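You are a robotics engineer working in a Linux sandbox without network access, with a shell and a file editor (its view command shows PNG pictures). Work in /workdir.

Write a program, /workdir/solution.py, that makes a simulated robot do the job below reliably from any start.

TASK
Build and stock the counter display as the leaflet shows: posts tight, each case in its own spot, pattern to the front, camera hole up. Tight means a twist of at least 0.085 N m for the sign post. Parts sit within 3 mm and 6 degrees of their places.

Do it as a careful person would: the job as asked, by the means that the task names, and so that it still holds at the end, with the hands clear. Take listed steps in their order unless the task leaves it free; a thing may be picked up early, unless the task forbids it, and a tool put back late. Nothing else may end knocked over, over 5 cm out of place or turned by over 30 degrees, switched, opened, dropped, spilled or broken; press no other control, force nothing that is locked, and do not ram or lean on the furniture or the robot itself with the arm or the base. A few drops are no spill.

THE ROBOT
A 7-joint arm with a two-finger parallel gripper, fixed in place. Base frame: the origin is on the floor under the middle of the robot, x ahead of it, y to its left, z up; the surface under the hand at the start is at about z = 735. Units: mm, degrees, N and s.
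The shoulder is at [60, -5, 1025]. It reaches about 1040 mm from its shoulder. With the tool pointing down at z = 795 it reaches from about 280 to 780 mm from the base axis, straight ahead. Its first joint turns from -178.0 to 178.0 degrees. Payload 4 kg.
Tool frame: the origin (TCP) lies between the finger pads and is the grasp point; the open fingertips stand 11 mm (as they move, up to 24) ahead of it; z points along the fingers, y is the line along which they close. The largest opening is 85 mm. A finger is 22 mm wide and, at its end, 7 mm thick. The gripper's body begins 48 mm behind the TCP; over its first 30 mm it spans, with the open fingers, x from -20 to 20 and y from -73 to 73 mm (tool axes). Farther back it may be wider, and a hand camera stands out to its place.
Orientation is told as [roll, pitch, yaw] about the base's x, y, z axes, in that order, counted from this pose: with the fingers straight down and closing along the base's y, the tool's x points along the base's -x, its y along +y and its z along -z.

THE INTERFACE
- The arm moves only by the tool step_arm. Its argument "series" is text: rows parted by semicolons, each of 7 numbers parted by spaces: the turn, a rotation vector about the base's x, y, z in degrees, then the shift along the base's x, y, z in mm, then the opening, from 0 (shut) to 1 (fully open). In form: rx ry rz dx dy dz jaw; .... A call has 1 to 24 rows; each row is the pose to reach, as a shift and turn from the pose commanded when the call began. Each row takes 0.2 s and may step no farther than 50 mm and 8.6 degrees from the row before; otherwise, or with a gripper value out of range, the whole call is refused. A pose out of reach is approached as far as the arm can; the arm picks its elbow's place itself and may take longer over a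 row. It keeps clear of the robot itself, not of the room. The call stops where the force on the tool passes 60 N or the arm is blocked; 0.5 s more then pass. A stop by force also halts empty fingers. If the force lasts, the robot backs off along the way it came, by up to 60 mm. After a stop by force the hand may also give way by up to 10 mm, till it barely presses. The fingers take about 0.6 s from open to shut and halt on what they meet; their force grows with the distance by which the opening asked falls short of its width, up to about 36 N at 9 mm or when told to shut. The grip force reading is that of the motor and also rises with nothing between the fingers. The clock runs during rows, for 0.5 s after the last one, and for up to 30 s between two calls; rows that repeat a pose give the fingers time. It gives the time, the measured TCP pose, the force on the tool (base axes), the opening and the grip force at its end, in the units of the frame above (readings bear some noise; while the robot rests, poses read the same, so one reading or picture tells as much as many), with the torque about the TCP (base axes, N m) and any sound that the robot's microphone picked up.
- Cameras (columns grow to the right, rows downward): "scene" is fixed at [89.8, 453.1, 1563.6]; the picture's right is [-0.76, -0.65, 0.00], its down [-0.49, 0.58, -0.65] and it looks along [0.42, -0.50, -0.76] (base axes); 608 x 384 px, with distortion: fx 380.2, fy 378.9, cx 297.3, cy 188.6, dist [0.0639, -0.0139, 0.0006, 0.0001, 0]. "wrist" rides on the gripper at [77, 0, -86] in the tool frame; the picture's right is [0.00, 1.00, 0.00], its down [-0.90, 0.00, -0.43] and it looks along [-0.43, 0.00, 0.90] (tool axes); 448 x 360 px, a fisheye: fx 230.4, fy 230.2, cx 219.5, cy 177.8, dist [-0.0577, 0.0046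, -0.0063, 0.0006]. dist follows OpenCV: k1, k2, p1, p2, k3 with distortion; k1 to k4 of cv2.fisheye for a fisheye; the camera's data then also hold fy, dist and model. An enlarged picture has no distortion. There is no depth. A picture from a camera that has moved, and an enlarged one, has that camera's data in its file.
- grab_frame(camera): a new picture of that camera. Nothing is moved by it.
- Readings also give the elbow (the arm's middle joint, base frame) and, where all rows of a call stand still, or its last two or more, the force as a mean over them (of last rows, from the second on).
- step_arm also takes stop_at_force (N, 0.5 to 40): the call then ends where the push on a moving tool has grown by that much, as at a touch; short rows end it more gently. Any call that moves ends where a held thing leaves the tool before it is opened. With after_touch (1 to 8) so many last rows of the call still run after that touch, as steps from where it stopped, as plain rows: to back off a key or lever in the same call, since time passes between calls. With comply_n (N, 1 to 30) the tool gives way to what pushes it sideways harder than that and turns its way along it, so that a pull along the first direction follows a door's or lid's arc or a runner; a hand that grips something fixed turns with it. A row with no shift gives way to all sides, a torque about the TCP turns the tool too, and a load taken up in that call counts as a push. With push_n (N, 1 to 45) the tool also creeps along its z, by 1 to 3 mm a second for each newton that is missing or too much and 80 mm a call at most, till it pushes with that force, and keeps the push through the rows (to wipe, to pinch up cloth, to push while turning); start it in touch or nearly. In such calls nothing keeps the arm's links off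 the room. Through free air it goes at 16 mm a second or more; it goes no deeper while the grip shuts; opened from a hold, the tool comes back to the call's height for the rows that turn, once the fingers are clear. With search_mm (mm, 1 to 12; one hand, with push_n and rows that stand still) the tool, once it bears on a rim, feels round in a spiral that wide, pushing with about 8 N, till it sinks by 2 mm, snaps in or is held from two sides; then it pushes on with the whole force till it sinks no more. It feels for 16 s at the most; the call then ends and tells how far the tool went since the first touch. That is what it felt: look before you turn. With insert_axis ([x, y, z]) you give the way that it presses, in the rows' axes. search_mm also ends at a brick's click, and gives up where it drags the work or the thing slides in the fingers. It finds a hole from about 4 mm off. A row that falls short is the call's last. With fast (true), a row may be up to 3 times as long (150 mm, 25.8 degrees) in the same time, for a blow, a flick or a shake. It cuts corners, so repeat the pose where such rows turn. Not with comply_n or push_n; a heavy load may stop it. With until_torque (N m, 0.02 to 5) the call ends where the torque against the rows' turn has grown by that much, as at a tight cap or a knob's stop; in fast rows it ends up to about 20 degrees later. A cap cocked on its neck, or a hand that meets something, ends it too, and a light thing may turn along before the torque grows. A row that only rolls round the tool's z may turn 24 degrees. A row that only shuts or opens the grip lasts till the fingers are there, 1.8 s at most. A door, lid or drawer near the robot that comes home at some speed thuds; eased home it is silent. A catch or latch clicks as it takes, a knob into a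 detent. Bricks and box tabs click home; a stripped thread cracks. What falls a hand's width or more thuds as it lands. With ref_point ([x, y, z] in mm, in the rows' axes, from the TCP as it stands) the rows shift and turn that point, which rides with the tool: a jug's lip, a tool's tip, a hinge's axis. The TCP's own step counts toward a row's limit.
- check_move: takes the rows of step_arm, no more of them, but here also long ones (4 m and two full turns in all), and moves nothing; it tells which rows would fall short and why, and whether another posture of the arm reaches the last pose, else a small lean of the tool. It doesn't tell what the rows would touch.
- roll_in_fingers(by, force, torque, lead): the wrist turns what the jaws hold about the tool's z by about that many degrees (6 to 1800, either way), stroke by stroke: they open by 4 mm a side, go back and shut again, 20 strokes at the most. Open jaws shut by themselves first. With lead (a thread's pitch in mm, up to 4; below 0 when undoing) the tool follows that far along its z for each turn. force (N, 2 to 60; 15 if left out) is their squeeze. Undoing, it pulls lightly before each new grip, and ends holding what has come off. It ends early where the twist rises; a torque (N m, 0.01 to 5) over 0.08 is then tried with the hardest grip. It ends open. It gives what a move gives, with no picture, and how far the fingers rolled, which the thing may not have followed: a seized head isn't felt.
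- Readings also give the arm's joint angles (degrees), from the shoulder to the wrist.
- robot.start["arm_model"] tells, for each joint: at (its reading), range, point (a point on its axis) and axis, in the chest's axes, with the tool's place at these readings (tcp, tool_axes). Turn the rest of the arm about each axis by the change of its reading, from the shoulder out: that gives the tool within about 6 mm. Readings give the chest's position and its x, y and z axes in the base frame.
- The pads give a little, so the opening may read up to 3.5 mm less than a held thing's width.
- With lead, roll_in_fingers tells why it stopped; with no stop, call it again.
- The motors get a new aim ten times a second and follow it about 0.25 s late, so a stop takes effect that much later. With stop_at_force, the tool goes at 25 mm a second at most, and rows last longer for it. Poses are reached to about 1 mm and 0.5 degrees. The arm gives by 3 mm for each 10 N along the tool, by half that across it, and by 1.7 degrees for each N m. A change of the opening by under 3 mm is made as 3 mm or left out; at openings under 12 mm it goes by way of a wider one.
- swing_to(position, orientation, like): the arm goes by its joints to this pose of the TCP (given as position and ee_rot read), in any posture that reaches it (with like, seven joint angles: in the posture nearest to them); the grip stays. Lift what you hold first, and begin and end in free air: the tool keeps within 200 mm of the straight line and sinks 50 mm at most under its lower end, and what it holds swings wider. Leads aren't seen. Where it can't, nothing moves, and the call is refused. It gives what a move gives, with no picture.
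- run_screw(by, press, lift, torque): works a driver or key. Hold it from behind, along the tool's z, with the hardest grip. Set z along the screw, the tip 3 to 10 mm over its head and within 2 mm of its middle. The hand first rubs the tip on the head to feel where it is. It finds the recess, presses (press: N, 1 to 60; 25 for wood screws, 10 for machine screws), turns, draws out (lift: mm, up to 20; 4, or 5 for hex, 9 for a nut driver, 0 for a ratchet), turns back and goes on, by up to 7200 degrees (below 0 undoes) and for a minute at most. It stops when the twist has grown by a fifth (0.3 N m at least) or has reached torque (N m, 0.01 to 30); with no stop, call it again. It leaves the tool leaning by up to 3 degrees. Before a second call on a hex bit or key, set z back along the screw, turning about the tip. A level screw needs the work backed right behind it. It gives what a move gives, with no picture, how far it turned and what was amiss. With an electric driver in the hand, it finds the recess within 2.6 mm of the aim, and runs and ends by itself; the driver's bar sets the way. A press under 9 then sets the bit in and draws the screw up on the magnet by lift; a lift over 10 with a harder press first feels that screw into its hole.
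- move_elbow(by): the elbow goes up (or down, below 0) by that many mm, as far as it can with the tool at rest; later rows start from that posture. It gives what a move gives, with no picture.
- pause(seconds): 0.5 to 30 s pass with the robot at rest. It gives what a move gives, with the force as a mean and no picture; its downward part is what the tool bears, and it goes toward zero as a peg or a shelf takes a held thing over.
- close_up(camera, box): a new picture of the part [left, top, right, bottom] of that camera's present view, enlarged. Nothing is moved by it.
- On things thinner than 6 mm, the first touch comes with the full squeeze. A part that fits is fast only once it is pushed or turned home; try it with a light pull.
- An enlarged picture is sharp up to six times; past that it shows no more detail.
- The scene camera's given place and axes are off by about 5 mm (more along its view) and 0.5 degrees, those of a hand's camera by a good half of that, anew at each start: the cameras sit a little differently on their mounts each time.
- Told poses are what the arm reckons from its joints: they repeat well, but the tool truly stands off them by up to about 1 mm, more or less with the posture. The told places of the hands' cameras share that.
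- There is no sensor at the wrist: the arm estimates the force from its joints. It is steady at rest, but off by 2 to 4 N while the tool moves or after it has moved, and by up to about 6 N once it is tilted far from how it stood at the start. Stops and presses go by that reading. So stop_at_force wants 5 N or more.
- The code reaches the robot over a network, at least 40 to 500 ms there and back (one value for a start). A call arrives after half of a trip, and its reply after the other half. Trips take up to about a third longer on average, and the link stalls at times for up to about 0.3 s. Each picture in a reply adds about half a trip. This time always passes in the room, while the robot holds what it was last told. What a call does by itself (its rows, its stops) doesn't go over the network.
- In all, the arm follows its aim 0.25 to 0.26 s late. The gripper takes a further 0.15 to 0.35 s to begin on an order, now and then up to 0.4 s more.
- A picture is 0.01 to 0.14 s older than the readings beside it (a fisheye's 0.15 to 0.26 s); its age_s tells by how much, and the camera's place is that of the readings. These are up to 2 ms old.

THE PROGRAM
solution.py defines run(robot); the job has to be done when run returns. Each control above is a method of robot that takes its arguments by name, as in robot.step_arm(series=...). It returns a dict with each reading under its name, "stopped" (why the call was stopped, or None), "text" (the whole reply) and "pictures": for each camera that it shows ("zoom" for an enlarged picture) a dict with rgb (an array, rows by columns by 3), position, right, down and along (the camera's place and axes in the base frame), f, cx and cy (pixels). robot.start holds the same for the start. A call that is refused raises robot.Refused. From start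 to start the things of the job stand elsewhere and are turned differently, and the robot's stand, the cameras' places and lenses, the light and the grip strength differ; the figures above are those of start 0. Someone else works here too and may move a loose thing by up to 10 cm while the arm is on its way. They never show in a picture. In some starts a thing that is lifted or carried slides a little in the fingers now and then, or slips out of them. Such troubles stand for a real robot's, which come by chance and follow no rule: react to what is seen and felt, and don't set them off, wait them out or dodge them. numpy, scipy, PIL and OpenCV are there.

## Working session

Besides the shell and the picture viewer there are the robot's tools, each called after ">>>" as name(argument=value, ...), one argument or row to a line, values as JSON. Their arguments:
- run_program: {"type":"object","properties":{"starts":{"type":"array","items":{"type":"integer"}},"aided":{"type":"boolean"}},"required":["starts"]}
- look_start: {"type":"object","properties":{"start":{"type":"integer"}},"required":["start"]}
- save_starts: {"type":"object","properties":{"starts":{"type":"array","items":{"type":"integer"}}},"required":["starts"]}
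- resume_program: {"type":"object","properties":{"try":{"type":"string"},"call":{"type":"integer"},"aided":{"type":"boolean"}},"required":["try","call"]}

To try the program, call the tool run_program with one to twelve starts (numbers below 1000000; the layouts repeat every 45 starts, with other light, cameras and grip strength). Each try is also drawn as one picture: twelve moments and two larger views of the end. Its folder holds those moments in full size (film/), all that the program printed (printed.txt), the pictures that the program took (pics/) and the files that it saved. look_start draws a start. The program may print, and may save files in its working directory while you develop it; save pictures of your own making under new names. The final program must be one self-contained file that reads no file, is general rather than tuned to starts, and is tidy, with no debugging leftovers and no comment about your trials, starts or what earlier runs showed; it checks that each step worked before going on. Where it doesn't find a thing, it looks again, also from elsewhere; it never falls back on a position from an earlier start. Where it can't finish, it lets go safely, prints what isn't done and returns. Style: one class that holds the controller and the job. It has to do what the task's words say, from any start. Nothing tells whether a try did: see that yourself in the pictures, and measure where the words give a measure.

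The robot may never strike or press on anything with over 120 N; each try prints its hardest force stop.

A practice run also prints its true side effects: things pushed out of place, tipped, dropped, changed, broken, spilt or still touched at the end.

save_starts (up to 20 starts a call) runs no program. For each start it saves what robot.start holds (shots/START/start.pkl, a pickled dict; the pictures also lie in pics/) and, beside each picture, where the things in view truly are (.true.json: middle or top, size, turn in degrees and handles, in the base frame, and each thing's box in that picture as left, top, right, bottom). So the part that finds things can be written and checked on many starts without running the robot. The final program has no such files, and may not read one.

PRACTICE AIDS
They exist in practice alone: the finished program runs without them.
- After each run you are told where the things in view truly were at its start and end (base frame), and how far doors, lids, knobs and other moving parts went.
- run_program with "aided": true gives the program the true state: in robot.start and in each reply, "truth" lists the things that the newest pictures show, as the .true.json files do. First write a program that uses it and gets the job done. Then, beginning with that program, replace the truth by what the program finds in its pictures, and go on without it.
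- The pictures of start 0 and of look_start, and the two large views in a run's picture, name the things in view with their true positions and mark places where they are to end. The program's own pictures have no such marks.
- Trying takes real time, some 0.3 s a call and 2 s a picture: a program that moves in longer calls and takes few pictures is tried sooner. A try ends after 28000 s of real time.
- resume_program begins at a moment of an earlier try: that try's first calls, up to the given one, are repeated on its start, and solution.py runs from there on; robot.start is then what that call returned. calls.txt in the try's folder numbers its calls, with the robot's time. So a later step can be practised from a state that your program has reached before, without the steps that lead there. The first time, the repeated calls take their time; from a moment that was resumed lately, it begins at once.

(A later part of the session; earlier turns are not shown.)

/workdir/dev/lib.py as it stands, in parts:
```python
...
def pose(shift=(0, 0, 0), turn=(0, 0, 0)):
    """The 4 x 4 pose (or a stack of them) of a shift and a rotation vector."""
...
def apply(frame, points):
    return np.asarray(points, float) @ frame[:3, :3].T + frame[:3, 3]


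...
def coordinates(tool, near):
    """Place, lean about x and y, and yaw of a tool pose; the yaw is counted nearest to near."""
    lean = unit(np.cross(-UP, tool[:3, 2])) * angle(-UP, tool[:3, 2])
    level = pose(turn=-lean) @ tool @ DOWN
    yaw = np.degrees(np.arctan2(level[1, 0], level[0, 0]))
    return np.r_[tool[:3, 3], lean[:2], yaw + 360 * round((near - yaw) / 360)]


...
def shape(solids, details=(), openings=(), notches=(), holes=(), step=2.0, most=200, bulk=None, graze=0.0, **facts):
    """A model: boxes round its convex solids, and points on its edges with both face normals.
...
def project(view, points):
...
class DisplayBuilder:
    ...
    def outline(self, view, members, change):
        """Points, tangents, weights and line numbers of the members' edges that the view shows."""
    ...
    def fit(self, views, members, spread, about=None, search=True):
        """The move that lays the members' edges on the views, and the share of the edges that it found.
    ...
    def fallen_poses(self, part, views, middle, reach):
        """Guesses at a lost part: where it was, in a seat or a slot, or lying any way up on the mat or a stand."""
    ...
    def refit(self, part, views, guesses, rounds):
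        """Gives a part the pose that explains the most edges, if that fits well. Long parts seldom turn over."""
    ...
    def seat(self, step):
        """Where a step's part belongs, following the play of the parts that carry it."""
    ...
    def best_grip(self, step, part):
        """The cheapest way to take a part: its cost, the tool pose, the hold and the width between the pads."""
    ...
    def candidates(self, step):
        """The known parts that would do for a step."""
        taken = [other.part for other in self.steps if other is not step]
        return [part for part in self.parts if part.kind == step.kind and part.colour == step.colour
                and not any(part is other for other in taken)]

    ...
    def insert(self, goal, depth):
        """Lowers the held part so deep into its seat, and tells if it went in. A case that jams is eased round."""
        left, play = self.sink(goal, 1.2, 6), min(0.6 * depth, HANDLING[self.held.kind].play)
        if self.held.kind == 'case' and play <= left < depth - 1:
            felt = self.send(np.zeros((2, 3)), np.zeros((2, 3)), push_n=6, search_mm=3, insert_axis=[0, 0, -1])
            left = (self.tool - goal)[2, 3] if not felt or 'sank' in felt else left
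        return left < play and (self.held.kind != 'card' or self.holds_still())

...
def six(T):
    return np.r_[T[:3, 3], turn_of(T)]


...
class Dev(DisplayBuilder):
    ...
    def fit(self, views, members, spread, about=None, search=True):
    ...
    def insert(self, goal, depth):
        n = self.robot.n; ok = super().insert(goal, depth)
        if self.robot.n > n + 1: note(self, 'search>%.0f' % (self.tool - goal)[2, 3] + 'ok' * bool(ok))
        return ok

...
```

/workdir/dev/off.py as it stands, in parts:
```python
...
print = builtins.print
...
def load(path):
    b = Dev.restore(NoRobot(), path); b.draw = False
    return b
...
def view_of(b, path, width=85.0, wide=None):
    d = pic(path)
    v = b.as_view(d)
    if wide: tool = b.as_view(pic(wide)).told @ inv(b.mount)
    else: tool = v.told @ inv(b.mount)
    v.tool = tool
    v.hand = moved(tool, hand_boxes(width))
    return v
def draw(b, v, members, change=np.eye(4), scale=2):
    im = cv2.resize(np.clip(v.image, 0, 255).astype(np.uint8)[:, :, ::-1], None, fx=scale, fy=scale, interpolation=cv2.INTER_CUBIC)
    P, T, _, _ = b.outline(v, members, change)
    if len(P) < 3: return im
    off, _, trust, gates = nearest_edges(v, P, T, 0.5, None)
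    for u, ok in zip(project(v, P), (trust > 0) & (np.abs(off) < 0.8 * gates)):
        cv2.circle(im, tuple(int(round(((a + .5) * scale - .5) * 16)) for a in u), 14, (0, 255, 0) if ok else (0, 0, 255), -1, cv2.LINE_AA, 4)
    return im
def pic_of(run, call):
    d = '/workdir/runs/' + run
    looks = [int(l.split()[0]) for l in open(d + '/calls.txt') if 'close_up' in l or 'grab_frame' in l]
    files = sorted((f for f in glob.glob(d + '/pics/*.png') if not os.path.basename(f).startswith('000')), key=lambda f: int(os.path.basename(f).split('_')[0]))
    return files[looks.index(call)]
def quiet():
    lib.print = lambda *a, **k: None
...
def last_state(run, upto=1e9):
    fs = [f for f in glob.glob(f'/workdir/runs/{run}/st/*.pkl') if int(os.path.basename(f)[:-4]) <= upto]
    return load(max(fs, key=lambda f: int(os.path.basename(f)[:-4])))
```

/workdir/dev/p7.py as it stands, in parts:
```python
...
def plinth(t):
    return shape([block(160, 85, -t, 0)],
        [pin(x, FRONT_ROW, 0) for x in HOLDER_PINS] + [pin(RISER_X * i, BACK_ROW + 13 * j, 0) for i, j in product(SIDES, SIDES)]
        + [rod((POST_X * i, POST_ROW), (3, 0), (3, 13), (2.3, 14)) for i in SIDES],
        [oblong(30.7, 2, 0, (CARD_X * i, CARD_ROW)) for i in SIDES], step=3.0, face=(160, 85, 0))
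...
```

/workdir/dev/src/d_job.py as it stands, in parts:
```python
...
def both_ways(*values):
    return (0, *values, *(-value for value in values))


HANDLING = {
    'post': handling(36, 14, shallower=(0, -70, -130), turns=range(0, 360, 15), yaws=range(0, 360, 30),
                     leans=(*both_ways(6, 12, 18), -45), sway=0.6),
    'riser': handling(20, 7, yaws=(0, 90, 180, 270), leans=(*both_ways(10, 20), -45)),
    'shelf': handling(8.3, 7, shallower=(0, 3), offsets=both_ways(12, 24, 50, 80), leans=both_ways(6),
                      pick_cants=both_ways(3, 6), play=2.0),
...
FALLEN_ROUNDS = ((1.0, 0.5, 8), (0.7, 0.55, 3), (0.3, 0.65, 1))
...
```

```bash
cd /workdir; python - <<'E'
import sys; sys.path.insert(0,'dev')
from off import *
seen={}
for d in sorted(glob.glob('runs/0[3-5]*_start*')):
    s=int(d.split('start')[1])
    fs=glob.glob(d+'/st/*.pkl')
    if not fs: continue
    f=min(fs,key=lambda f:int(os.path.basename(f)[:-4]))
    if int(os.path.basename(f)[:-4])>120: continue
    try: b=load(f)
    except Exception as e: continue
    if b.plinth is None: continue
    x=six(b.plinth.pose); seen[s%45]=(d, int(os.path.basename(f)[:-4]), x[0],x[1],x[5], norm((b.plinth.pose[:2,3]-b.shoulder[:2])))
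for k,v in sorted(seen.items(), key=lambda kv:-kv[1][-1]): print(k, v[0][5:], v[1], np.round(v[2:]))
E
```

```text
27 054_start72 26 [508. 375. -45. 584.]
24 054_start69 30 [505. 315. -45. 546.]
6 051_start96 31 [471. 357. -45. 544.]
18 054_start108 33 [441. 382. -45. 539.]
10 051_start100 36 [473. 339. -45. 534.]
8 051_start98 28 [403. 409. -45. 534.]
2 051_start92 31 [439. 375. -45. 533.]
14 054_start104 31 [480. 279. -45. 504.]
4 051_start94 29 [444. 317. -33. 498.]
22 052_start22 30 [330. 418. -45. 498.]
16 054_start106 29 [439. 317. -45. 494.]
26 052_start26 30 [474. 269. -45. 493.]
12 054_start102 29 [332. 410. -45. 492.]
1 051_start91 28 [371. 379. -46. 490.]
5 051_start95 31 [367. 374. -45. 484.]
28 052_start28 28 [404. 339. -45. 483.]
23 057_start113 29 [403. 339. -45. 482.]
19 054_start109 31 [403. 339. -45. 482.]
3 051_start93 29 [ 484. -170.  -90.  457.]
7 051_start97 30 [ 476. -145.  -90.  440.]
17 054_start107 30 [476. -94. -90. 426.]
0 049_start90 31 [475. -96. -90. 426.]
13 054_start103 30 [475. -95. -90. 426.]
9 051_start99 36 [482.  45. -91. 425.]
25 052_start25 28 [475.   6. -90. 415.]
21 057_start111 36 [475.   5. -90. 415.]
29 052_start29 30 [475.   5. -90. 415.]
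15 054_start105 32 [ 425. -144.  -90.  392.]
20 054_start65 32 [425. -45. -90. 368.]
11 054_start101 33 [425.   5. -90. 365.]
```

```bash
cd /workdir/dev; cat > t70.py <<'E'
from off import *
quiet()
def sweep(run):
    b = last_state(run, 45)
    out = []
    for k, step in enumerate(b.steps):
        cands = b.candidates(step)
        if not cands: continue
        part = cands[0]
        if step.kind == 'case':
            row = []
            for leans in (both_ways(7, 14, 21, 28, 35), (*both_ways(7), -14, -21, -28, -35)):
                HANDLING['case'].leans = leans
                p = b.best_grip(step, part); row.append('%.0f@%.0f' % (p.cost, coordinates(p.hold, 0)[4]*np.cos(np.radians(coordinates(p.hold,0)[5]))))
            out.append('%d:' % k + '/'.join(row))
        step.part = part; part.pose = b.seat(step); part.carrier = b.plinth; step.done = True
    print(run, *out, flush=True)
for a in sys.argv[1:]: sweep(a)
E
time (python t70.py 054_start72 054_start69 051_start96 054_start108 051_start100 054_start101 054_start65 & python t70.py 051_start98 051_start92 054_start104 051_start94 051_start93 057_start111 054_start105; wait)
```

```text
051_start98 12:6@-0/6@-0 13:19@7/19@7 14:6@0/6@0 15:10@-0/10@-0 16:16@-14/16@-14 17:9@-21/9@-21
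054_start72 12:5@-0/5@-0 13:18@7/18@7 14:7@0/7@0 15:9@-21/9@-21 16:17@-21/17@-21 17:9@-21/9@-21
051_start92 12:5@-0/5@-0 13:18@7/18@7 14:5@0/5@0 15:9@-21/9@-21 16:12@-7/12@-7 17:9@-21/9@-21
054_start69 12:5@0/5@0 13:18@7/18@7 14:5@-0/5@-0 15:9@-21/9@-21 16:10@-0/10@-0 17:9@-21/9@-21
054_start104 12:5@-0/5@-0 13:19@7/19@7 14:5@0/5@0 15:9@-21/9@-21 16:10@0/10@0 17:9@-21/9@-21
051_start96 12:5@-0/5@-0 13:18@7/18@7 14:5@0/5@0 15:9@-21/9@-21 16:12@-7/12@-7 17:9@-21/9@-21
054_start108 12:5@0/5@0 13:18@7/18@7 14:5@-0/5@-0 15:9@-21/9@-21 16:14@-7/14@-7 17:9@-21/9@-21
051_start94 12:5@-0/5@-0 13:19@7/19@7 14:5@0/5@0 15:9@-21/9@-21 16:10@0/10@0 17:9@-21/9@-21
051_start100 12:5@0/5@0 13:18@7/18@7 14:5@-0/5@-0 15:9@-21/9@-21 16:10@-0/10@-0 17:9@-21/9@-21
051_start93 12:5@0/5@0 13:19@7/19@7 14:5@-0/5@-0 15:9@-21/9@-21 16:10@-0/10@-0 17:9@-21/9@-21
057_start111 12:5@0/5@0 13:19@7/19@7 14:5@-0/5@-0 15:9@-21/9@-21 16:11@-0/11@-0 17:10@-21/10@-21
054_start101 12:5@0/5@0 13:19@7/19@7 14:5@-0/5@-0 15:9@-21/9@-21 16:10@-0/10@-0 17:9@-21/9@-21
054_start105 12:5@0/5@0 13:18@7/18@7 14:5@-0/5@-0 15:9@-21/9@-21 16:10@-0/10@-0 17:9@-21/9@-21
054_start65 12:5@-0/5@-0 13:19@7/19@7 14:5@0/5@0 15:9@-21/9@-21 16:10@0/10@0 17:9@-21/9@-21
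real	0m16.579s
user	0m29.848s
sys	0m2.290s
```

>>> run_program(
  starts=[90,93,96,99,101,102,104,108],
)

```text
start 90: the program ran to its end; ended at 4029 s after 1859 calls; force stops 0; side effects: none; picture: runs/062_start90/film.png
truly, at the start (base frame, mm): display plinth middle [475.0, -95.0, 756.0], turned -90.0 degrees; white riser middle [285.0, -403.0, 774.0], turned -168.0 degrees; white riser middle [270.0, -295.0, 774.0], turned -40.0 degrees; display shelf middle [320.0, -95.0, 749.0], turned -90.0 degrees; header sign middle [485.0, -450.0, 782.0], turned 0.0 degrees; yellow price card middle [410.0, -335.0, 770.0], turned -90.0 degrees; red offer card middle [460.0, -335.0, 770.0], turned -90.0 degrees; purple case holder middle [305.0, 145.0, 754.0], turned -90.0 degrees; teal wave phone case middle [453.0, 280.0, 822.0], turned -90.0 degrees; purple case holder middle [355.0, 145.0, 754.0], turned -90.0 degrees; orange dotted phone case middle [303.0, 280.0, 822.0], turned -90.0 degrees; purple case holder middle [405.0, 145.0, 754.0], turned -90.0 degrees; yellow star phone case middle [503.0, 280.0, 822.0], turned -90.0 degrees; purple case holder middle [466.0, 127.0, 754.0], turned 95.0 degrees; white heart phone case middle [353.0, 280.0, 822.0], turned -90.0 degrees; purple case holder middle [707.0, -73.0, 748.0], turned 80.0 degrees
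truly, at the end (base frame, mm): display plinth middle [476.0, -95.0, 756.0], turned -90.0 degrees; white riser middle [504.0, 56.0, 792.0], turned 90.0 degrees; display shelf middle [504.0, -94.0, 827.0], turned 90.0 degrees; header sign middle [372.0, -139.0, 756.0], turned 90.0 degrees; yellow price card middle [409.0, -19.0, 772.0], turned 90.0 degrees; red offer card middle [511.0, 278.0, 767.0], turned 90.0 degrees; purple case holder middle [446.0, -195.0, 772.0], turned 90.0 degrees; teal wave phone case middle [503.0, 6.0, 912.0], turned -90.0 degrees; purple case holder middle [446.0, -95.0, 772.0], turned 90.0 degrees; orange dotted phone case middle [504.0, -94.0, 912.0], turned -91.0 degrees; purple case holder middle [446.0, 6.0, 772.0], turned 90.0 degrees; yellow star phone case middle [505.0, -194.0, 912.0], turned -90.0 degrees; purple case holder middle [504.0, 6.0, 842.0], turned -90.0 degrees; white heart phone case middle [446.0, 5.0, 842.0], turned -90.0 degrees; purple case holder middle [504.0, -94.0, 842.0], turned 89.0 degrees; blue flower phone case middle [446.0, -94.0, 842.0], turned -90.0 degrees
11 sign [435] DROP sign: the part slipped out
11 sign [445] found [  51. -126.  -10.] up [ 0.   -0.95  0.31]
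11 sign [479] cost 186 parks sign: the fingers did not close on the part
11 sign [495] cost 225 parks [502] LEFT sign: the part slipped out
11 sign [511] found [  52. -129.   -9.] up [ 0.01 -0.96  0.28]
11 sign [544] cost 193 parks [551] LEFT sign: the part slipped out
11 sign [560] found [  50. -129.   -9.] up [ 0.01 -0.96  0.28]
11 sign [592] cost 186 parks [599] LEFT sign: the part slipped out
11 sign [608] found [  48. -129.   -9.] up [ 0.01 -0.96  0.28]
11 sign [640] cost 187 parks [649] LEFT sign: the part slipped out
11 sign [658] found [  47. -129.  -10.] up [-0.   -0.96  0.3 ]
11 sign [690] cost 186 parks [698] LEFT sign: the part slipped out
13 case [743] DROP case: the part slipped out
not done: [11, 19] calls 1859

start 93: the program ran to its end; ended at 3919 s after 1762 calls; force stops 0; side effects: none; picture: runs/062_start93/film.png
truly, at the start (base frame, mm): display plinth middle [483.0, -170.0, 756.0], turned -90.0 degrees; white riser middle [320.0, -399.0, 774.0], turned -5.0 degrees; white riser middle [362.0, -522.0, 774.0], turned 4.0 degrees; display shelf middle [315.0, -177.0, 749.0], turned -89.0 degrees; header sign middle [491.0, -525.0, 782.0], turned 0.0 degrees; yellow price card middle [417.0, -410.0, 770.0], turned -90.0 degrees; red offer card middle [467.0, -410.0, 770.0], turned -90.0 degrees; purple case holder middle [314.0, 71.0, 754.0], turned -90.0 degrees; teal wave phone case middle [463.0, 205.0, 822.0], turned -90.0 degrees; purple case holder middle [364.0, 70.0, 754.0], turned -90.0 degrees; orange dotted phone case middle [313.0, 206.0, 822.0], turned -90.0 degrees; purple case holder middle [414.0, 70.0, 754.0], turned -90.0 degrees; yellow star phone case middle [513.0, 204.0, 822.0], turned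 -90.0 degrees; purple case holder middle [464.0, 70.0, 754.0], turned -90.0 degrees; white heart phone case middle [363.0, 205.0, 822.0], turned -90.0 degrees; purple case holder middle [687.0, -45.0, 748.0], turned -151.0 degrees
truly, at the end (base frame, mm): display plinth middle [487.0, -170.0, 756.0], turned -90.0 degrees; white riser middle [514.0, -20.0, 792.0], turned 90.0 degrees; display shelf middle [515.0, -171.0, 827.0], turned 90.0 degrees; header sign middle [545.0, -164.0, 853.0], turned 90.0 degrees; yellow price card middle [419.0, -96.0, 772.0], turned -90.0 degrees; red offer card middle [428.0, -324.0, 789.0], turned -81.0 degrees; purple case holder middle [516.0, -271.0, 842.0], turned -90.0 degrees; teal wave phone case middle [513.0, -70.0, 912.0], turned -90.0 degrees; purple case holder middle [457.0, -271.0, 772.0], turned 90.0 degrees; orange dotted phone case middle [515.0, -170.0, 912.0], turned -90.0 degrees; purple case holder middle [457.0, -170.0, 772.0], turned 90.0 degrees; yellow star phone case middle [516.0, -271.0, 912.0], turned -90.0 degrees; purple case holder middle [457.0, -70.0, 772.0], turned -90.0 degrees; white heart phone case middle [457.0, -71.0, 842.0], turned -90.0 degrees; purple case holder middle [515.0, -170.0, 842.0], turned 90.0 degrees; blue flower phone case middle [457.0, -170.0, 842.0], turned -90.0 degrees
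2 riser [123] slid [-0.1  0.6 -3.9  0.1 -0.   0.2]
4 shelf [192] slid [ 0.1 -0.3 -4.2 -0.  -0.   0.1]
11 sign [430] DROP sign: the part slipped out
11 sign [439] found [-68. -21.  29.] up [-0.21 -0.11  0.97]
11 sign sign: the part was not seen from close by
11 sign [481] found [ 46. -27.  -0.] up [0.03 0.16 0.99]
11 sign sign: the part was not seen from close by
11 sign [519] found [-46. -31.  -8.] up [0.01 0.15 0.99]
11 sign sign: the part cannot be gripped where it lies
11 sign [557] found [ 36. -31.  -3.] up [ 0.01 -0.01  1.  ]
11 sign [603] found [-33. -35.  -3.] up [-0.   -0.06  1.  ] [616] found [-55. -39. -14.] up [-0.    0.02  1.  ] [631] found [-50. -22.   6.] up [0.   0.32 0.95] sign: the part was not seen from close by
11 sign [647] found [-51. -22.  -1.] up [0.01 0.33 0.95]
11 sign [677] cost 327 [686] LEFT sign: the part slipped out
not done: [11, 19] calls 1758

start 96: the program ran to its end; ended at 2478 s after 1130 calls; force stops 0; side effects: show blue on the floor; picture: runs/062_start96/film.png
truly, at the start (base frame, mm): display plinth middle [471.0, 358.0, 756.0], turned -45.0 degrees; white riser middle [614.0, -3.0, 774.0], turned 142.0 degrees; white riser middle [543.0, 57.0, 774.0], turned -10.0 degrees; display shelf middle [362.0, 248.0, 749.0], turned -45.0 degrees; header sign middle [730.0, 115.0, 782.0], turned 45.0 degrees; yellow price card middle [595.0, 142.0, 770.0], turned -45.0 degrees; red offer card middle [631.0, 178.0, 770.0], turned -45.0 degrees; purple case holder middle [181.0, 406.0, 754.0], turned -45.0 degrees; teal wave phone case middle [189.0, 606.0, 822.0], turned -45.0 degrees; purple case holder middle [216.0, 441.0, 754.0], turned -45.0 degrees; orange dotted phone case middle [83.0, 499.0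, 822.0], turned -45.0 degrees; purple case holder middle [251.0, 477.0, 754.0], turned -45.0 degrees; yellow star phone case middle [224.0, 641.0, 822.0], turned -45.0 degrees; purple case holder middle [286.0, 512.0, 754.0], turned -45.0 degrees; white heart phone case middle [118.0, 535.0, 822.0], turned -45.0 degrees; purple case holder middle [584.0, 460.0, 752.0], turned -140.0 degrees
truly, at the end (base frame, mm): display plinth middle [471.0, 359.0, 756.0], turned -45.0 degrees; white riser middle [384.0, 484.0, 792.0], turned 135.0 degrees; display shelf middle [491.0, 378.0, 827.0], turned 136.0 degrees; header sign middle [521.0, 410.0, 1019.0], turned 135.0 degrees; yellow price card middle [596.0, 103.0, 770.0], turned -27.0 degrees; red offer card middle [477.0, 257.0, 772.0], turned -45.0 degrees; purple case holder middle [562.0, 308.0, 842.0], turned -45.0 degrees; teal wave phone case middle [419.0, 447.0, 912.0], turned -44.0 degrees; purple case holder middle [378.0, 408.0, 772.0], turned 135.0 degrees; orange dotted phone case middle [491.0, 378.0, 912.0], turned -45.0 degrees; purple case holder middle [521.0, 267.0, 772.0], turned -45.0 degrees; yellow star phone case middle [562.0, 308.0, 912.0], turned -45.0 degrees; purple case holder middle [450.0, 337.0, 772.0], turned -45.0 degrees; white heart phone case middle [379.0, 408.0, 842.0], turned -44.0 degrees; purple case holder middle [491.0, 378.0, 842.0], turned 135.0 degrees; purple case holder middle [419.0, 448.0, 842.0], turned -44.0 degrees
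1 post [87] caught 12
11 sign [432] DROP [440] slid [ -0.2   0.1 -11.8   0.2   0.1   0.1]
12 case [474] DROP case: the part slipped out
12 case [484] found [-375.  -19.  -11.] up [-0.    0.03  1.  ]
16 case [666] DROP case: the part slipped out
16 case case: the part was not found
16 case case: the part was not found
18 card card: the part cannot be gripped where it lies
18 card [810] found [ 272. -101.  -11.] up [ 0.   -0.2   0.98]
18 card card: the part cannot be gripped where it lies
18 card [840] found [268. -94. -12.] up [-0.01 -0.02  1.  ]
18 card card: the part cannot be gripped where it lies
18 card [870] found [270. -97. -12.] up [ 0.01 -0.11  0.99]
not done: [16, 18] calls 1130

start 99: the program ran to its end; ended at 2699 s after 1186 calls; force stops 0; side effects: none; picture: runs/062_start99/film.png
truly, at the start (base frame, mm): display plinth middle [483.0, 45.0, 756.0], turned -90.0 degrees; white riser middle [278.0, -253.0, 774.0], turned 179.0 degrees; white riser middle [325.0, -273.0, 774.0], turned 96.0 degrees; display shelf middle [328.0, 46.0, 749.0], turned -90.0 degrees; header sign middle [490.0, -310.0, 782.0], turned 0.0 degrees; yellow price card middle [416.0, -194.0, 770.0], turned -90.0 degrees; red offer card middle [466.0, -195.0, 770.0], turned -90.0 degrees; purple case holder middle [314.0, 286.0, 754.0], turned -90.0 degrees; teal wave phone case middle [463.0, 420.0, 822.0], turned -90.0 degrees; purple case holder middle [364.0, 286.0, 754.0], turned -90.0 degrees; orange dotted phone case middle [313.0, 421.0, 822.0], turned -90.0 degrees; purple case holder middle [414.0, 286.0, 754.0], turned -90.0 degrees; yellow star phone case middle [513.0, 420.0, 822.0], turned -90.0 degrees; purple case holder middle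 [464.0, 285.0, 754.0], turned -90.0 degrees; white heart phone case middle [363.0, 421.0, 822.0], turned -90.0 degrees; purple case holder middle [514.0, 285.0, 754.0], turned -90.0 degrees
truly, at the end (base frame, mm): display plinth middle [485.0, 46.0, 756.0], turned -90.0 degrees; white riser middle [512.0, 196.0, 792.0], turned 90.0 degrees; display shelf middle [512.0, 46.0, 827.0], turned 90.0 degrees; header sign middle [556.0, 46.0, 1019.0], turned 90.0 degrees; yellow price card middle [416.0, 120.0, 772.0], turned -90.0 degrees; red offer card middle [416.0, -30.0, 772.0], turned -90.0 degrees; purple case holder middle [455.0, -54.0, 772.0], turned 90.0 degrees; teal wave phone case middle [512.0, 145.0, 912.0], turned -90.0 degrees; purple case holder middle [454.0, 46.0, 772.0], turned 90.0 degrees; orange dotted phone case middle [512.0, 46.0, 912.0], turned -89.0 degrees; purple case holder middle [455.0, 146.0, 772.0], turned 90.0 degrees; yellow star phone case middle [513.0, -54.0, 912.0], turned -90.0 degrees; purple case holder middle [512.0, -54.0, 842.0], turned -90.0 degrees; white heart phone case middle [455.0, 145.0, 842.0], turned -89.0 degrees; purple case holder middle [512.0, 46.0, 842.0], turned 91.0 degrees; blue flower phone case middle [454.0, 46.0, 842.0], turned -90.0 degrees
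11 sign [411] DROP sign: the part slipped out
11 sign [422] found [355.   7.  -2.] up [-0.  0.  1.]
12 case [510] caught 15 [511] search>-2ok
13 case [531] DROP case: the part slipped out
13 case [541] found [  -2. -123.  -15.] up [0.   1.   0.01]
13 case [571] cost 232 parks [585] caught 14 [595] found [ -15. -179.  -15.] up [-0.02  1.    0.01] [601] cost 178 parks [619] caught 14 [632] found [-376. -171.  -11.] up [ 0. -0.  1.] [662] caught 10
17 case [807] DROP case: the part slipped out
17 case [817] found [  41. -116.  -15.] up [0.02 1.   0.01]
17 case [844] cost 234 parks [860] caught 13 [870] found [ -17. -181.  -16.] up [0.04 1.   0.01] [875] cost 176 parks [895] caught 12 [907] found [-374.  -20.  -11.] up [-0.    0.03  1.  ] [929] slid [-3.6 -0.8 -1.4  0.4  1.2  1.4]
18 card [964] DROP card: the part slipped out
18 card [974] found [240. -68. -12.] up [ 0. -0.  1.]
18 card [1026] search>1ok
19 card [1050] DROP card: the part slipped out
not done: [] calls 1180

start 101: the program ran to its end; ended at 4413 s after 1867 calls; force stops 0; side effects: none; picture: runs/062_start101/film.png
truly, at the start (base frame, mm): display plinth middle [425.0, 5.0, 756.0], turned -90.0 degrees; white riser middle [238.0, -205.0, 774.0], turned -155.0 degrees; white riser middle [267.0, -271.0, 774.0], turned -67.0 degrees; display shelf middle [270.0, 5.0, 749.0], turned -90.0 degrees; header sign middle [435.0, -350.0, 782.0], turned 0.0 degrees; yellow price card middle [360.0, -235.0, 770.0], turned -90.0 degrees; red offer card middle [410.0, -235.0, 770.0], turned -90.0 degrees; purple case holder middle [255.0, 245.0, 754.0], turned -90.0 degrees; teal wave phone case middle [403.0, 380.0, 822.0], turned -90.0 degrees; purple case holder middle [305.0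, 245.0, 754.0], turned -90.0 degrees; orange dotted phone case middle [253.0, 380.0, 822.0], turned -90.0 degrees; purple case holder middle [355.0, 245.0, 754.0], turned -90.0 degrees; yellow star phone case middle [453.0, 380.0, 822.0], turned -90.0 degrees; purple case holder middle [405.0, 245.0, 754.0], turned -90.0 degrees; white heart phone case middle [303.0, 380.0, 822.0], turned -90.0 degrees; purple case holder middle [497.0, 272.0, 754.0], turned 157.0 degrees
truly, at the end (base frame, mm): display plinth middle [449.0, -1.0, 756.0], turned -94.0 degrees; white riser middle [486.0, 147.0, 792.0], turned -93.0 degrees; white riser middle [468.0, -153.0, 792.0], turned -93.0 degrees; display shelf middle [477.0, -3.0, 827.0], turned 87.0 degrees; header sign middle [521.0, -5.0, 1019.0], turned 87.0 degrees; yellow price card middle [411.0, 370.0, 767.0], turned -90.0 degrees; red offer card middle [376.0, -107.0, 760.0], turned -94.0 degrees; purple case holder middle [413.0, -99.0, 772.0], turned 87.0 degrees; teal wave phone case middle [482.0, 96.0, 912.0], turned -93.0 degrees; purple case holder middle [419.0, 1.0, 772.0], turned -94.0 degrees; orange dotted phone case middle [477.0, -3.0, 912.0], turned -93.0 degrees; purple case holder middle [425.0, 101.0, 772.0], turned 86.0 degrees; yellow star phone case middle [405.0, 127.0, 802.0], turned -10.0 degrees; purple case holder middle [471.0, -104.0, 842.0], turned -93.0 degrees; white heart phone case middle [455.0, 381.0, 822.0], turned -90.0 degrees; purple case holder middle [477.0, -3.0, 842.0], turned -93.0 degrees
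1 post [90] caught 12 post: the post did not get tight
1 post [122] found [85. 70.  2.] up [-0.  0.  1.]
11 sign [464] DROP sign: the part slipped out
11 sign [474] found [349.   8.  -2.] up [-0. -0.  1.]
12 case [558] caught 16 [559] search>2ok
13 case [594] caught 10 [595] search>-4ok
14 case [626] DROP case: the part slipped out
14 case [636] found [-198.  -57.   41.] up [-1.   -0.    0.02]
14 case case: the part cannot be gripped where it lies
14 case [669] found [-198.  -56.   44.] up [-1. -0.  0.]
12 case case: the part does not sit right
12 case [706] found [-91.  27.  85.] up [ 0.21 -0.    0.98]
12 case [763] caught 14 [764] search>0ok
not done: [14, 15, 18, 19] calls 1867

start 102: the program ran to its end; ended at 3813 s after 1631 calls; force stops 0; side effects: none; picture: runs/062_start102/film.png
truly, at the start (base frame, mm): display plinth middle [332.0, 410.0, 756.0], turned -45.0 degrees; white riser middle [268.0, 172.0, 774.0], turned -150.0 degrees; white riser middle [451.0, 35.0, 774.0], turned 73.0 degrees; display shelf middle [223.0, 301.0, 749.0], turned -45.0 degrees; header sign middle [590.0, 166.0, 782.0], turned 45.0 degrees; yellow price card middle [456.0, 194.0, 770.0], turned -45.0 degrees; red offer card middle [491.0, 230.0, 770.0], turned -45.0 degrees; purple case holder middle [42.0, 460.0, 754.0], turned -45.0 degrees; teal wave phone case middle [51.0, 660.0, 822.0], turned -45.0 degrees; purple case holder middle [78.0, 495.0, 754.0], turned -45.0 degrees; orange dotted phone case middle [-55.0, 553.0, 822.0], turned -45.0 degrees; purple case holder middle [113.0, 530.0, 754.0], turned -45.0 degrees; yellow star phone case middle [87.0, 695.0, 822.0], turned -45.0 degrees; purple case holder middle [148.0,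 566.0, 754.0], turned -45.0 degrees; white heart phone case middle [-19.0, 589.0, 822.0], turned -45.0 degrees; purple case holder middle [192.0, 644.0, 754.0], turned -171.0 degrees
truly, at the end (base frame, mm): display plinth middle [333.0, 411.0, 756.0], turned -45.0 degrees; white riser middle [246.0, 537.0, 792.0], turned 135.0 degrees; display shelf middle [353.0, 432.0, 827.0], turned 135.0 degrees; header sign middle [384.0, 462.0, 1019.0], turned 135.0 degrees; yellow price card middle [232.0, 415.0, 772.0], turned -45.0 degrees; red offer card middle [93.0, 700.0, 767.0], turned -45.0 degrees; purple case holder middle [241.0, 460.0, 772.0], turned 136.0 degrees; teal wave phone case middle [282.0, 502.0, 912.0], turned -45.0 degrees; purple case holder middle [425.0, 362.0, 842.0], turned -45.0 degrees; orange dotted phone case middle [353.0, 431.0, 912.0], turned -45.0 degrees; purple case holder middle [383.0, 320.0, 772.0], turned 136.0 degrees; yellow star phone case middle [425.0, 362.0, 912.0], turned -45.0 degrees; purple case holder middle [312.0, 390.0, 772.0], turned -45.0 degrees; white heart phone case middle [241.0, 459.0, 842.0], turned -44.0 degrees; purple case holder middle [282.0, 502.0, 842.0], turned -45.0 degrees; blue flower phone case middle [311.0, 391.0, 842.0], turned -45.0 degrees
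1 post [87] caught 12
11 sign [446] DROP sign: the part slipped out
11 sign [457] found [ 52. -28.  26.] up [0.   0.01 1.  ]
14 case [612] DROP case: the part slipped out
14 case [622] found [-278.  -81.   -3.] up [0.27 0.96 0.02]
14 case [652] swing [32.8, -106.8, 119.1, -147.4] [658] cost 183 parks [680] caught 12 [691] found [-377. -168.  -12.] up [ 0.   -0.01  1.  ]
16 case [789] DROP case: the part slipped out
16 case [801] found [ 16. -61.   9.] up [ 0.06  0.99 -0.14]
16 case [832] cost 230 parks [846] caught 16 [856] found [  15. -179.  -14.] up [ 0.01  1.   -0.01] [861] cost 177 parks [876] caught 11 [888] found [-373. -118.  -11.] up [-0.01 -0.    1.  ] [918] caught 14
18 card [998] DROP card: the part slipped out
18 card [1009] found [ 150. -155.  -16.] up [-0.01 -1.   -0.  ]
18 card [1067] search>-0ok
19 card [1095] DROP card: the part slipped out
not done: [19] calls 1631

start 104: the program ran to its end; ended at 3783 s after 1619 calls; force stops 0; side effects: none; picture: runs/062_start104/film.png
truly, at the start (base frame, mm): display plinth middle [480.0, 279.0, 756.0], turned -45.0 degrees; white riser middle [583.0, -59.0, 774.0], turned 154.0 degrees; white riser middle [524.0, -36.0, 774.0], turned 110.0 degrees; display shelf middle [370.0, 170.0, 749.0], turned -45.0 degrees; header sign middle [738.0, 35.0, 782.0], turned 45.0 degrees; yellow price card middle [604.0, 63.0, 770.0], turned -45.0 degrees; red offer card middle [639.0, 99.0, 770.0], turned -45.0 degrees; purple case holder middle [197.0, 334.0, 754.0], turned 131.0 degrees; teal wave phone case middle [200.0, 529.0, 822.0], turned -45.0 degrees; purple case holder middle [226.0, 365.0, 754.0], turned -45.0 degrees; orange dotted phone case middle [94.0, 423.0, 822.0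], turned -45.0 degrees; purple case holder middle [261.0, 400.0, 754.0], turned -45.0 degrees; yellow star phone case middle [235.0, 564.0, 822.0], turned -45.0 degrees; purple case holder middle [297.0, 435.0, 754.0], turned -45.0 degrees; white heart phone case middle [129.0, 459.0, 822.0], turned -45.0 degrees; purple case holder middle [574.0, 463.0, 748.0], turned 161.0 degrees
truly, at the end (base frame, mm): display plinth middle [481.0, 281.0, 756.0], turned -45.0 degrees; white riser middle [607.0, 194.0, 792.0], turned -45.0 degrees; white riser middle [395.0, 406.0, 792.0], turned -45.0 degrees; display shelf middle [501.0, 300.0, 827.0], turned 135.0 degrees; header sign middle [532.0, 331.0, 1019.0], turned -45.0 degrees; yellow price card middle [381.0, 286.0, 772.0], turned -45.0 degrees; red offer card middle [485.0, 180.0, 772.0], turned -45.0 degrees; purple case holder middle [459.0, 259.0, 772.0], turned -45.0 degrees; teal wave phone case middle [430.0, 371.0, 912.0], turned -45.0 degrees; purple case holder middle [530.0, 189.0, 772.0], turned -45.0 degrees; orange dotted phone case middle [500.0, 301.0, 912.0], turned -45.0 degrees; purple case holder middle [389.0, 330.0, 772.0], turned 135.0 degrees; yellow star phone case middle [571.0, 229.0, 912.0], turned -46.0 degrees; purple case holder middle [572.0, 229.0, 842.0], turned -46.0 degrees; white heart phone case middle [389.0, 330.0, 842.0], turned -45.0 degrees; purple case holder middle [430.0, 371.0, 842.0], turned 135.0 degrees
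1 post [87] caught 13 [100] caught 13 [111] caught 13 [123] caught 12
4 shelf [225] caught 6 shelf: the fingers met something
4 shelf shelf: the part is not where it was left
4 shelf [243] found [  92. -190.  -19.] up [0. 0. 1.]
6 holder [358] slid [ -2.    0.3 -14.    0.1  -1.3  -0.2]
8 holder [449] slid [-0.5 -0.2 -3.2  0.  -0.  -0.2]
11 sign [548] DROP sign: the part slipped out
11 sign [560] found [107. -15.  31.] up [-0.04  1.   -0.01]
10 holder holder: the part does not sit right
10 holder [600] found [141. -55.   0.] up [0.08 0.05 1.  ]
10 holder holder: the part cannot be gripped where it lies
10 holder [641] found [135. -69.  18.] up [-0.03 -1.   -0.06]
10 holder holder: the part cannot be gripped where it lies
not done: [10, 17] calls 1619

start 108: the program ran to its end; ended at 4730 s after 2009 calls; force stops 0; side effects: none; picture: runs/062_start108/film.png
truly, at the start (base frame, mm): display plinth middle [441.0, 383.0, 756.0], turned -45.0 degrees; white riser middle [467.0, 76.0, 774.0], turned -47.0 degrees; white riser middle [549.0, 68.0, 774.0], turned -25.0 degrees; display shelf middle [332.0, 273.0, 749.0], turned -45.0 degrees; header sign middle [700.0, 139.0, 782.0], turned 45.0 degrees; yellow price card middle [565.0, 167.0, 770.0], turned -45.0 degrees; red offer card middle [601.0, 203.0, 770.0], turned -45.0 degrees; purple case holder middle [151.0, 432.0, 754.0], turned -45.0 degrees; teal wave phone case middle [160.0, 632.0, 822.0], turned -45.0 degrees; purple case holder middle [186.0, 467.0, 754.0], turned -45.0 degrees; orange dotted phone case middle [54.0, 525.0, 822.0], turned -45.0 degrees; purple case holder middle [222.0, 502.0, 754.0], turned -45.0 degrees; yellow star phone case middle [195.0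, 667.0, 822.0], turned -45.0 degrees; purple case holder middle [270.0, 561.0, 754.0], turned 69.0 degrees; white heart phone case middle [89.0, 561.0, 822.0], turned -45.0 degrees; purple case holder middle [569.0, 546.0, 748.0], turned -123.0 degrees
truly, at the end (base frame, mm): display plinth middle [442.0, 384.0, 756.0], turned -44.0 degrees; white riser middle [354.0, 509.0, 792.0], turned 135.0 degrees; display shelf middle [461.0, 404.0, 827.0], turned 136.0 degrees; header sign middle [641.0, 185.0, 782.0], turned 65.0 degrees; yellow price card middle [165.0, 638.0, 767.0], turned 135.0 degrees; red offer card middle [130.0, 602.0, 767.0], turned -45.0 degrees; purple case holder middle [420.0, 362.0, 772.0], turned -44.0 degrees; teal wave phone case middle [390.0, 474.0, 912.0], turned -44.0 degrees; purple case holder middle [349.0, 432.0, 772.0], turned 136.0 degrees; orange dotted phone case middle [462.0, 405.0, 912.0], turned -45.0 degrees; purple case holder middle [533.0, 335.0, 842.0], turned -45.0 degrees; yellow star phone case middle [532.0, 335.0, 912.0], turned -45.0 degrees; purple case holder middle [390.0, 474.0, 842.0], turned 136.0 degrees; white heart phone case middle [349.0, 431.0, 842.0], turned -44.0 degrees; purple case holder middle [462.0, 404.0, 842.0], turned 135.0 degrees; blue flower phone case middle [420.0, 362.0, 842.0], turned -44.0 degrees
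1 post [87] caught 12
10 holder [388] cost 176 parks [406] caught 14
11 sign [457] DROP sign: the part slipped out
11 sign [467] found [ 74. -25.  57.] up [ 0.01 -0.31 -0.95]
11 sign sign: the part was not seen from close by [510] swing [-3.1, -19.0, 119.9, -64.6]
11 sign [516] found [ 54. -32. -12.] up [ 0.01 -0.13  0.99]
11 sign [554] found [ 55. -37. -15.] up [ 0.01 -0.05  1.  ] [568] found [-33. -36. -13.] up [-0.   -0.07  1.  ] [582] found [-31. -29. -15.] up [ 0.01 -0.2   0.98] [596] found [-47. -43. -14.] up [-0.    0.07  1.  ] [610] found [-30. -23. -13.] up [ 0.   -0.32  0.95] [624] found [-32. -38.  57.] up [-0.    0.22 -0.98] sign: the part cannot be gripped where it lies
11 sign [633] found [-52. -24.  49.] up [-0.01 -0.34 -0.94]
11 sign sign: the part cannot be gripped where it lies
11 sign [672] found [-50. -26.  47.] up [ 0.    0.32 -0.95]
11 sign sign: the part was not seen from close by
11 sign [711] found [-51. -26.  47.] up [ 0.    0.31 -0.95]
11 sign sign: the part was not seen from close by
not done: [11, 18, 19] calls 2009
```

```bash
cd /workdir/runs; show(){ awk "/=== step $2/{f=1} f" 062_start$1/log.txt | grep -v "fit#\|saved at" | cut -c1-190 | head -$3; }; echo ---102; show 102 "19 card" 48; echo ---96; show 96 "16 case" 30
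```

```text
---102
=== step 19 card red install
  take card red hold [ 0.   -5.59 51.49 17.   -0.   90.  ] cost 12.4  tool [487.64 226.49 798.2   11.57 -11.6   44.91] j (array([  24.26,   35.49,    0.  ,  114.54,    0.  ,   15.65, -139.2 
  sank, left 0.6 F [0.8, -1.8, -0.2]
  taken width 60.2 force [0.8, -1.2, 0.5] [27.7, 31.1, 4.7, 113.3, -22.2, 21.7, -139.6]
  NOTE DROP
card: the part slipped out
=== step 19 card red track_down
  NOTE found [198. -28.   1.] up [ 0.01 -1.    0.01]
=== step 18 card yellow check
  inspected card [ 0.87 -1.15 -0.94  3.1   0.01  0.14] on plinth [-74.29 -68.56 -10.94   3.1    0.01   0.13]
=== step 17 case green check
  inspected case [ 0.33 -0.47  0.09  0.24  0.    0.17] on plinth [ 99.66 -31.12   8.09   0.24   0.     0.17]
=== step 16 case blue check
  inspected case [-0.23 -1.46  2.11 -0.42 -0.01 -0.28] on plinth [ -0.78 -32.22  10.11  -0.42  -0.01  -0.46]
=== step 15 case white check
  inspected case [ 0.02 -2.46  1.88 -0.31 -0.01  0.11] on plinth [-99.27 -32.57   9.88  -0.31  -0.01   0.26]
=== step 14 case yellow check
  inspected case [-0.23  0.43  2.6   0.16 -0.   -0.07] on plinth [99.62 28.84 80.6   0.16 -0.   -0.18]
=== step 13 case orange check
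  inspected case [ 0.32 -0.73  1.3   0.02 -0.    0.49] on plinth [ 0.16 27.69 79.3   0.02 -0.   -0.14]
=== step 12 case teal check
  inspected case [-1.63 -2.24  0.91 -0.26 -0.05  0.21] on plinth [-100.79   27.1    78.91   -0.26   -0.05   -0.32]
=== step 11 sign purple check
  inspected sign [ 0.36 -2.01  0.66  0.46 -0.02 -0.21] on plinth [  0.91  69.82 235.66   0.46  -0.02  -0.21]
=== step 19 card red install
  take card red hold [  0.   -22.05   9.97 120.    -0.    90.  ] cost 250.2 parks tool [446.77 257.   781.14  18.51  26.42 145.83] j (array([ 17.27,  53.19,   0.  ,  84.95,   0.  ,  65.68, -
  NOTE cost 250 parks
  sank, left -0.2 F [0.1, 1.2, -2.2]
  taken width 60.2 force [0.1, -0.4, -3.2] [11.4, 51.1, -10.3, 83.8, -19.1, 66.9, -42.4]
   [1150] step_arm stopped: stopped in row 16: the force on the tool changed by as much as was asked; the commanded pose now lies on the row's line, as far along as the tool got [222.4, 280.
  NOTE caught 15
  sank, left 15.2 F [0.0, 2.9, -1.0]
  let go at [  20.05 -168.21  -14.72  -52.37  -90.86   90.56] F [0.0, 2.9, -1.0]
  NOTE found [  20. -169.  -16.] up [-0.02 -1.   -0.01]
  take card red hold [  0.   -21.83  41.86  50.     0.   -90.  ] cost 170.2 parks tool [191.09 289.08 764.29 -10.25 -38.53 -15.  ] j (array([100.1 ,  46.65,   0.  , 126.15,   0.  ,  43.33,  
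  NOTE cost 170 parks
  sank, left 0.2 F [2.2, -0.8, 0.3]
  taken width 60.2 force [1.2, -0.3, -0.3] [97.0, 41.8, -4.1, 126.2, 56.1, 48.2, 12.7]
   [1187] step_arm stopped: stopped in row 20: the force on the tool changed by as much as was asked; the commanded pose now lies on the row's line, as far along as the tool got [83.6, 692.9
  NOTE caught 11
  sank, left 10.7 F [-0.2, 0.3, -0.1]
  let go at [-375.15   28.41  -11.57  -19.96    0.01   -0.86] F [-0.2, 0.3, -0.1]
  NOTE found [-359.   39.   30.] up [-0.99 -0.15 -0.04]
card: the part cannot be gripped where it lies
=== step 19 card red track_down
  NOTE found [-405.   39.   25.] up [-0.99  0.14  0.08]
=== step 18 card yellow check
  inspected card [ 1.2  -1.25 -0.95  2.81  0.01  0.08] on plinth [-73.96 -68.65 -10.95   2.81   0.01   0.07]
---96
=== step 16 case blue install
  take case blue hold [ 35.99   0.   152.66   0.     7.   180.  ] cost 12.0  tool [283.54 648.46 900.85   6.26   3.66 135.21] j (array([  68.42,   56.5 ,    0.  ,   42.51,    0.  ,   76.57, 
  sank, left -0.4 F [1.5, -0.4, 0.8]
  taken width 11.6 force [1.4, -1.0, -0.4] [70.6, 55.5, 8.6, 35.5, -13.3, 85.2, -109.8]
  NOTE DROP
case: the part slipped out
=== step 16 case blue track_down
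case: the part was not found
=== step 16 case blue track_down
case: the part was not found
=== step 17 case green install
  take case green hold [ 41.78  -0.   153.81   0.    21.   180.  ] cost 8.9  tool [182.26 537.27 902.15  16.15  13.58 135.45] j (array([ 66.79,  34.12,   0.  ,  91.33,   0.  ,  47.71, -94.97
  sank, left -0.0 F [3.0, -1.0, -0.1]
  taken width 11.6 force [1.9, -2.1, -1.1] [78.7, 31.0, 19.4, 88.1, -35.5, 58.8, -89.2]
  lined up case end [-0.85  0.    3.45  0.    4.5   0.  ] grip [  42.98    0.46  155.03   -0.24   21.48 -179.77] [23.7, 43.1, 26.2, 64.8, -35.7, 94.9, -42.8]
  sank, left 0.1 F [2.4, -1.6, 0.8]
  let go at [ 98.9  -30.34  11.68   0.26   4.64  -0.34] F [2.4, -1.6, 0.8]
  inspected case [-0.31  0.73  0.1   0.22 -0.   -0.32] on plinth [ 99.61 -29.68   8.1    0.22  -0.    -0.67]
=== step 18 card yellow install
card: the part cannot be gripped where it lies
=== step 18 card yellow track_down
  NOTE found [ 272. -101.  -11.] up [ 0.   -0.2   0.98]
=== step 17 case green check
  inspected case [ 1.35 -0.16  0.1  -0.32  0.01 -0.3 ] on plinth [101.27 -30.58   8.1   -0.32   0.01  -0.66]
=== step 15 case white check
  inspected case [ 1.54  0.39  0.21 -0.07  0.01  0.21] on plinth [-98.7  -29.56   8.21  -0.07   0.01   0.24]
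=== step 14 case yellow check
  inspected case [ 2.14 -0.55  0.08 -0.54  0.   -0.25] on plinth [101.77  26.67  78.08  -0.54   0.    -0.33]
=== step 13 case orange check
  inspected case [ 1.91 -1.27  0.01 -0.59  0.01  0.01] on plinth [ 2.08 25.51 78.01 -0.59  0.01 -0.19]
```

```bash
cd /workdir; cat > dev/t71.py <<'E'
from off import *
def lost_views(run, call):
    """state saved at the start of find_lost, and the next two close-ups"""
    b = load(f'/workdir/runs/{run}/st/{call}.pkl')
    looks = [int(l.split()[0]) for l in open(f'/workdir/runs/{run}/calls.txt') if 'close_up' in l]
    cs = [c for c in looks if c > call][:2]
    return b, [view_of(b, pic_of(run, c)) for c in cs]
if __name__ == '__main__':
    ims = []
    for a in sys.argv[1:]:
        run, call, k = a.split(':'); b, views = lost_views('062_start' + run, int(call)); part = b.steps[int(k)].part
        known = part.pose
        last = np.r_[apply(part.pose, part.shape.corners.mean(0))[:2], b.deck]; size = norm(np.ptp(part.shape.corners, axis=0))
        quiet()
        ch, sh = b.fit(views, [part], (3, 3, 3, 5, 3, 3)); L = sum(b.outline(v, [part], ch)[2].sum() for v in views)
        print(a, 'known fit %.2f %.1f' % (sh, L), six(inv(b.plinth.pose) @ ch @ known))
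        ok = b.refit(part, views, b.fallen_poses(part, views, last, 120 + size / 4), FALLEN_ROUNDS)
        ch, sh = b.fit(views, [part], (.1,) * 6); L = sum(b.outline(v, [part], ch)[2].sum() for v in views)
        print('   found', ok, '%.2f %.1f' % (sh, L), six(inv(b.plinth.pose) @ part.pose))
        row = []
        for v in views:
            im = draw(b, v, [part]); c = project(v, apply(part.pose, part.shape.corners.mean(0))) * 2; r = int(60 + size * 1.3)
            row.append(cv2.resize(cv2.getRectSubPix(im, (2 * r, 2 * r), tuple(map(float, c))), (310, 310)))
        ims.append(np.vstack(row))
    cv2.imwrite('/workdir/tmp/m.png', np.hstack(ims))
E
for r in 102 90 101 108; do echo $r; grep -B1 -A0 "NOTE found \[-[34]" runs/062_start$r/log.txt | grep -v fit# | head -0; grep -v "fit#" runs/062_start$r/log.txt | awk '/=== step 18 card yellow install/{f=1} f' | grep -A2 "let go at \[-3" | cut -c1-110 | head -14; done
```

```text
102
  let go at [-375.15   28.41  -11.57  -19.96    0.01   -0.86] F [-0.2, 0.3, -0.1]
== saved at call 1192 clock 2806.1 real 2245
  NOTE found [-359.   39.   30.] up [-0.99 -0.15 -0.04]
--
  let go at [-374.5   -20.19  -11.18  -19.9     0.46   -0.53] F [1.2, 0.9, 1.3]
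== saved at call 1350 clock 3186.0 real 2609
  NOTE SHORT [69.2, 75.8, -99.5, 55.5, -87.2, -104.3, 175.1]
--
  let go at [-373.84   29.96   -9.55  -20.07    0.15   -0.71] F [1.3, 0.4, 0.9]
== saved at call 1435 clock 3422.2 real 2826
  NOTE found [-357.   44.   49.] up [-0.99 -0.16 -0.05]
90
  let go at [-373.27   27.48  -11.89  -20.08    0.      0.11] F [-2.3, 1.0, 2.8]
== saved at call 1287 clock 2869.7 real 2529
  NOTE found [-373.   47.   28.] up [ 0.   -0.49 -0.87]
--
  let go at [-373.66   23.24  -10.33    0.33  -31.38 -176.54] F [-2.2, 1.4, 2.9]
== saved at call 1653 clock 3684.6 real 3335
  NOTE found [-342.   14.   20.] up [-0.2   0.98  0.03]
101
  let go at [-375.77  -71.78  -19.53  -19.83   -0.75    3.58] F [1.9, -0.8, 2.5]
== saved at call 1197 clock 2816.6 real 2223
  NOTE found [-376.  -74.  -12.] up [-0.   -0.47  0.88]
108
  let go at [-375.89  -18.7    -9.93   -0.11   30.84  176.83] F [-0.5, -2.8, -0.8]
== saved at call 1465 clock 3650.9 real 3544
  NOTE found [-376.  -21.  -11.] up [-0.    0.46  0.89]
--
  let go at [-376.78  -67.48   -8.06  -20.1     0.63   -0.72] F [0.2, -1.2, 0.0]
== saved at call 1767 clock 4251.5 real 4029
  NOTE swing [24.2, -11.2, 70.7, -150.3]
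```

```bash
cd /workdir/dev; time python t71.py 102:1192:19 102:1435:19 90:1287:19 101:1197:18; cd ../runs; for x in 101:1197 108:1465; do r=${x%:*}; echo --- $r; grep -v "fit#" 062_start$r/log.txt | awk "/saved at call ${x#*:}/{f=1} f" | grep -v "check\|inspected\|saved" | cut -c1-150 | head -14; done
```

```text
102:1192:19 known fit 0.73 25.7 [-374.64   27.17  -11.97  -26.59   -0.33   -1.02]
   found True 0.78 27.1 [-359.05   38.75   29.67 -125.22   -9.1   119.92]
102:1435:19 known fit 0.78 25.5 [-372.21   28.05  -11.9   -27.35   -0.14   -0.96]
   found True 0.75 32.1 [-356.92   43.8    49.1  -125.32  -10.16  119.25]
--- 101
  NOTE found [-376.  -74.  -12.] up [-0.   -0.47  0.88]
   [1205] step_arm stopped: stopped in row 13: the force on the tool changed by as much as was asked; the commanded pose now lies on the row's line, a
  NOTE caught 4
  sank, left 3.5 F [0.7, 1.5, 0.4]
  NOTE found [-373.  -73.  -12.] up [ 0.   -0.45  0.89]
   [1219] step_arm stopped: stopped in row 11: the force on the tool changed by as much as was asked; the commanded pose now lies on the row's line, a
  NOTE caught 4
  sank, left 3.9 F [-0.5, 0.3, 0.8]
  NOTE found [-374.  -73.  -12.] up [-0.   -0.45  0.89]
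   [1233] step_arm stopped: stopped in row 12: the force on the tool changed by as much as was asked; the commanded pose now lies on the row's line, a
  NOTE caught 4
  sank, left 4.1 F [-0.2, 0.0, 2.9]
  NOTE found [-374.  -73.  -12.] up [-0.   -0.46  0.89]
   [1247] step_arm stopped: stopped in row 12: the force on the tool changed by as much as was asked; the commanded pose now lies on the row's line, a
--- 108
  NOTE found [-376.  -21.  -11.] up [-0.    0.46  0.89]
card: the part cannot be gripped where it lies
=== step 18 card yellow track_down
  NOTE found [-376.  -22.  -11.] up [0.   0.48 0.88]
=== step 18 card yellow install
card: the part cannot be gripped where it lies
=== step 18 card yellow track_down
  NOTE found [-380.   -9.   -1.] up [0.16 0.07 0.99]
=== step 18 card yellow install
card: the part was not seen from close by
=== step 18 card yellow track_down
  NOTE found [-376.  -22.  -11.] up [-0.    0.49  0.87]
=== step 18 card yellow install
card: the part cannot be gripped where it liesTraceback (most recent call last):
  File "/workdir/dev/t71.py", line 12, in <module>
    known = part.pose
            ^^^^^^^^^
AttributeError: 'NoneType' object has no attribute 'pose'

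real	0m29.494s
user	0m53.706s
sys	0m0.130s
```

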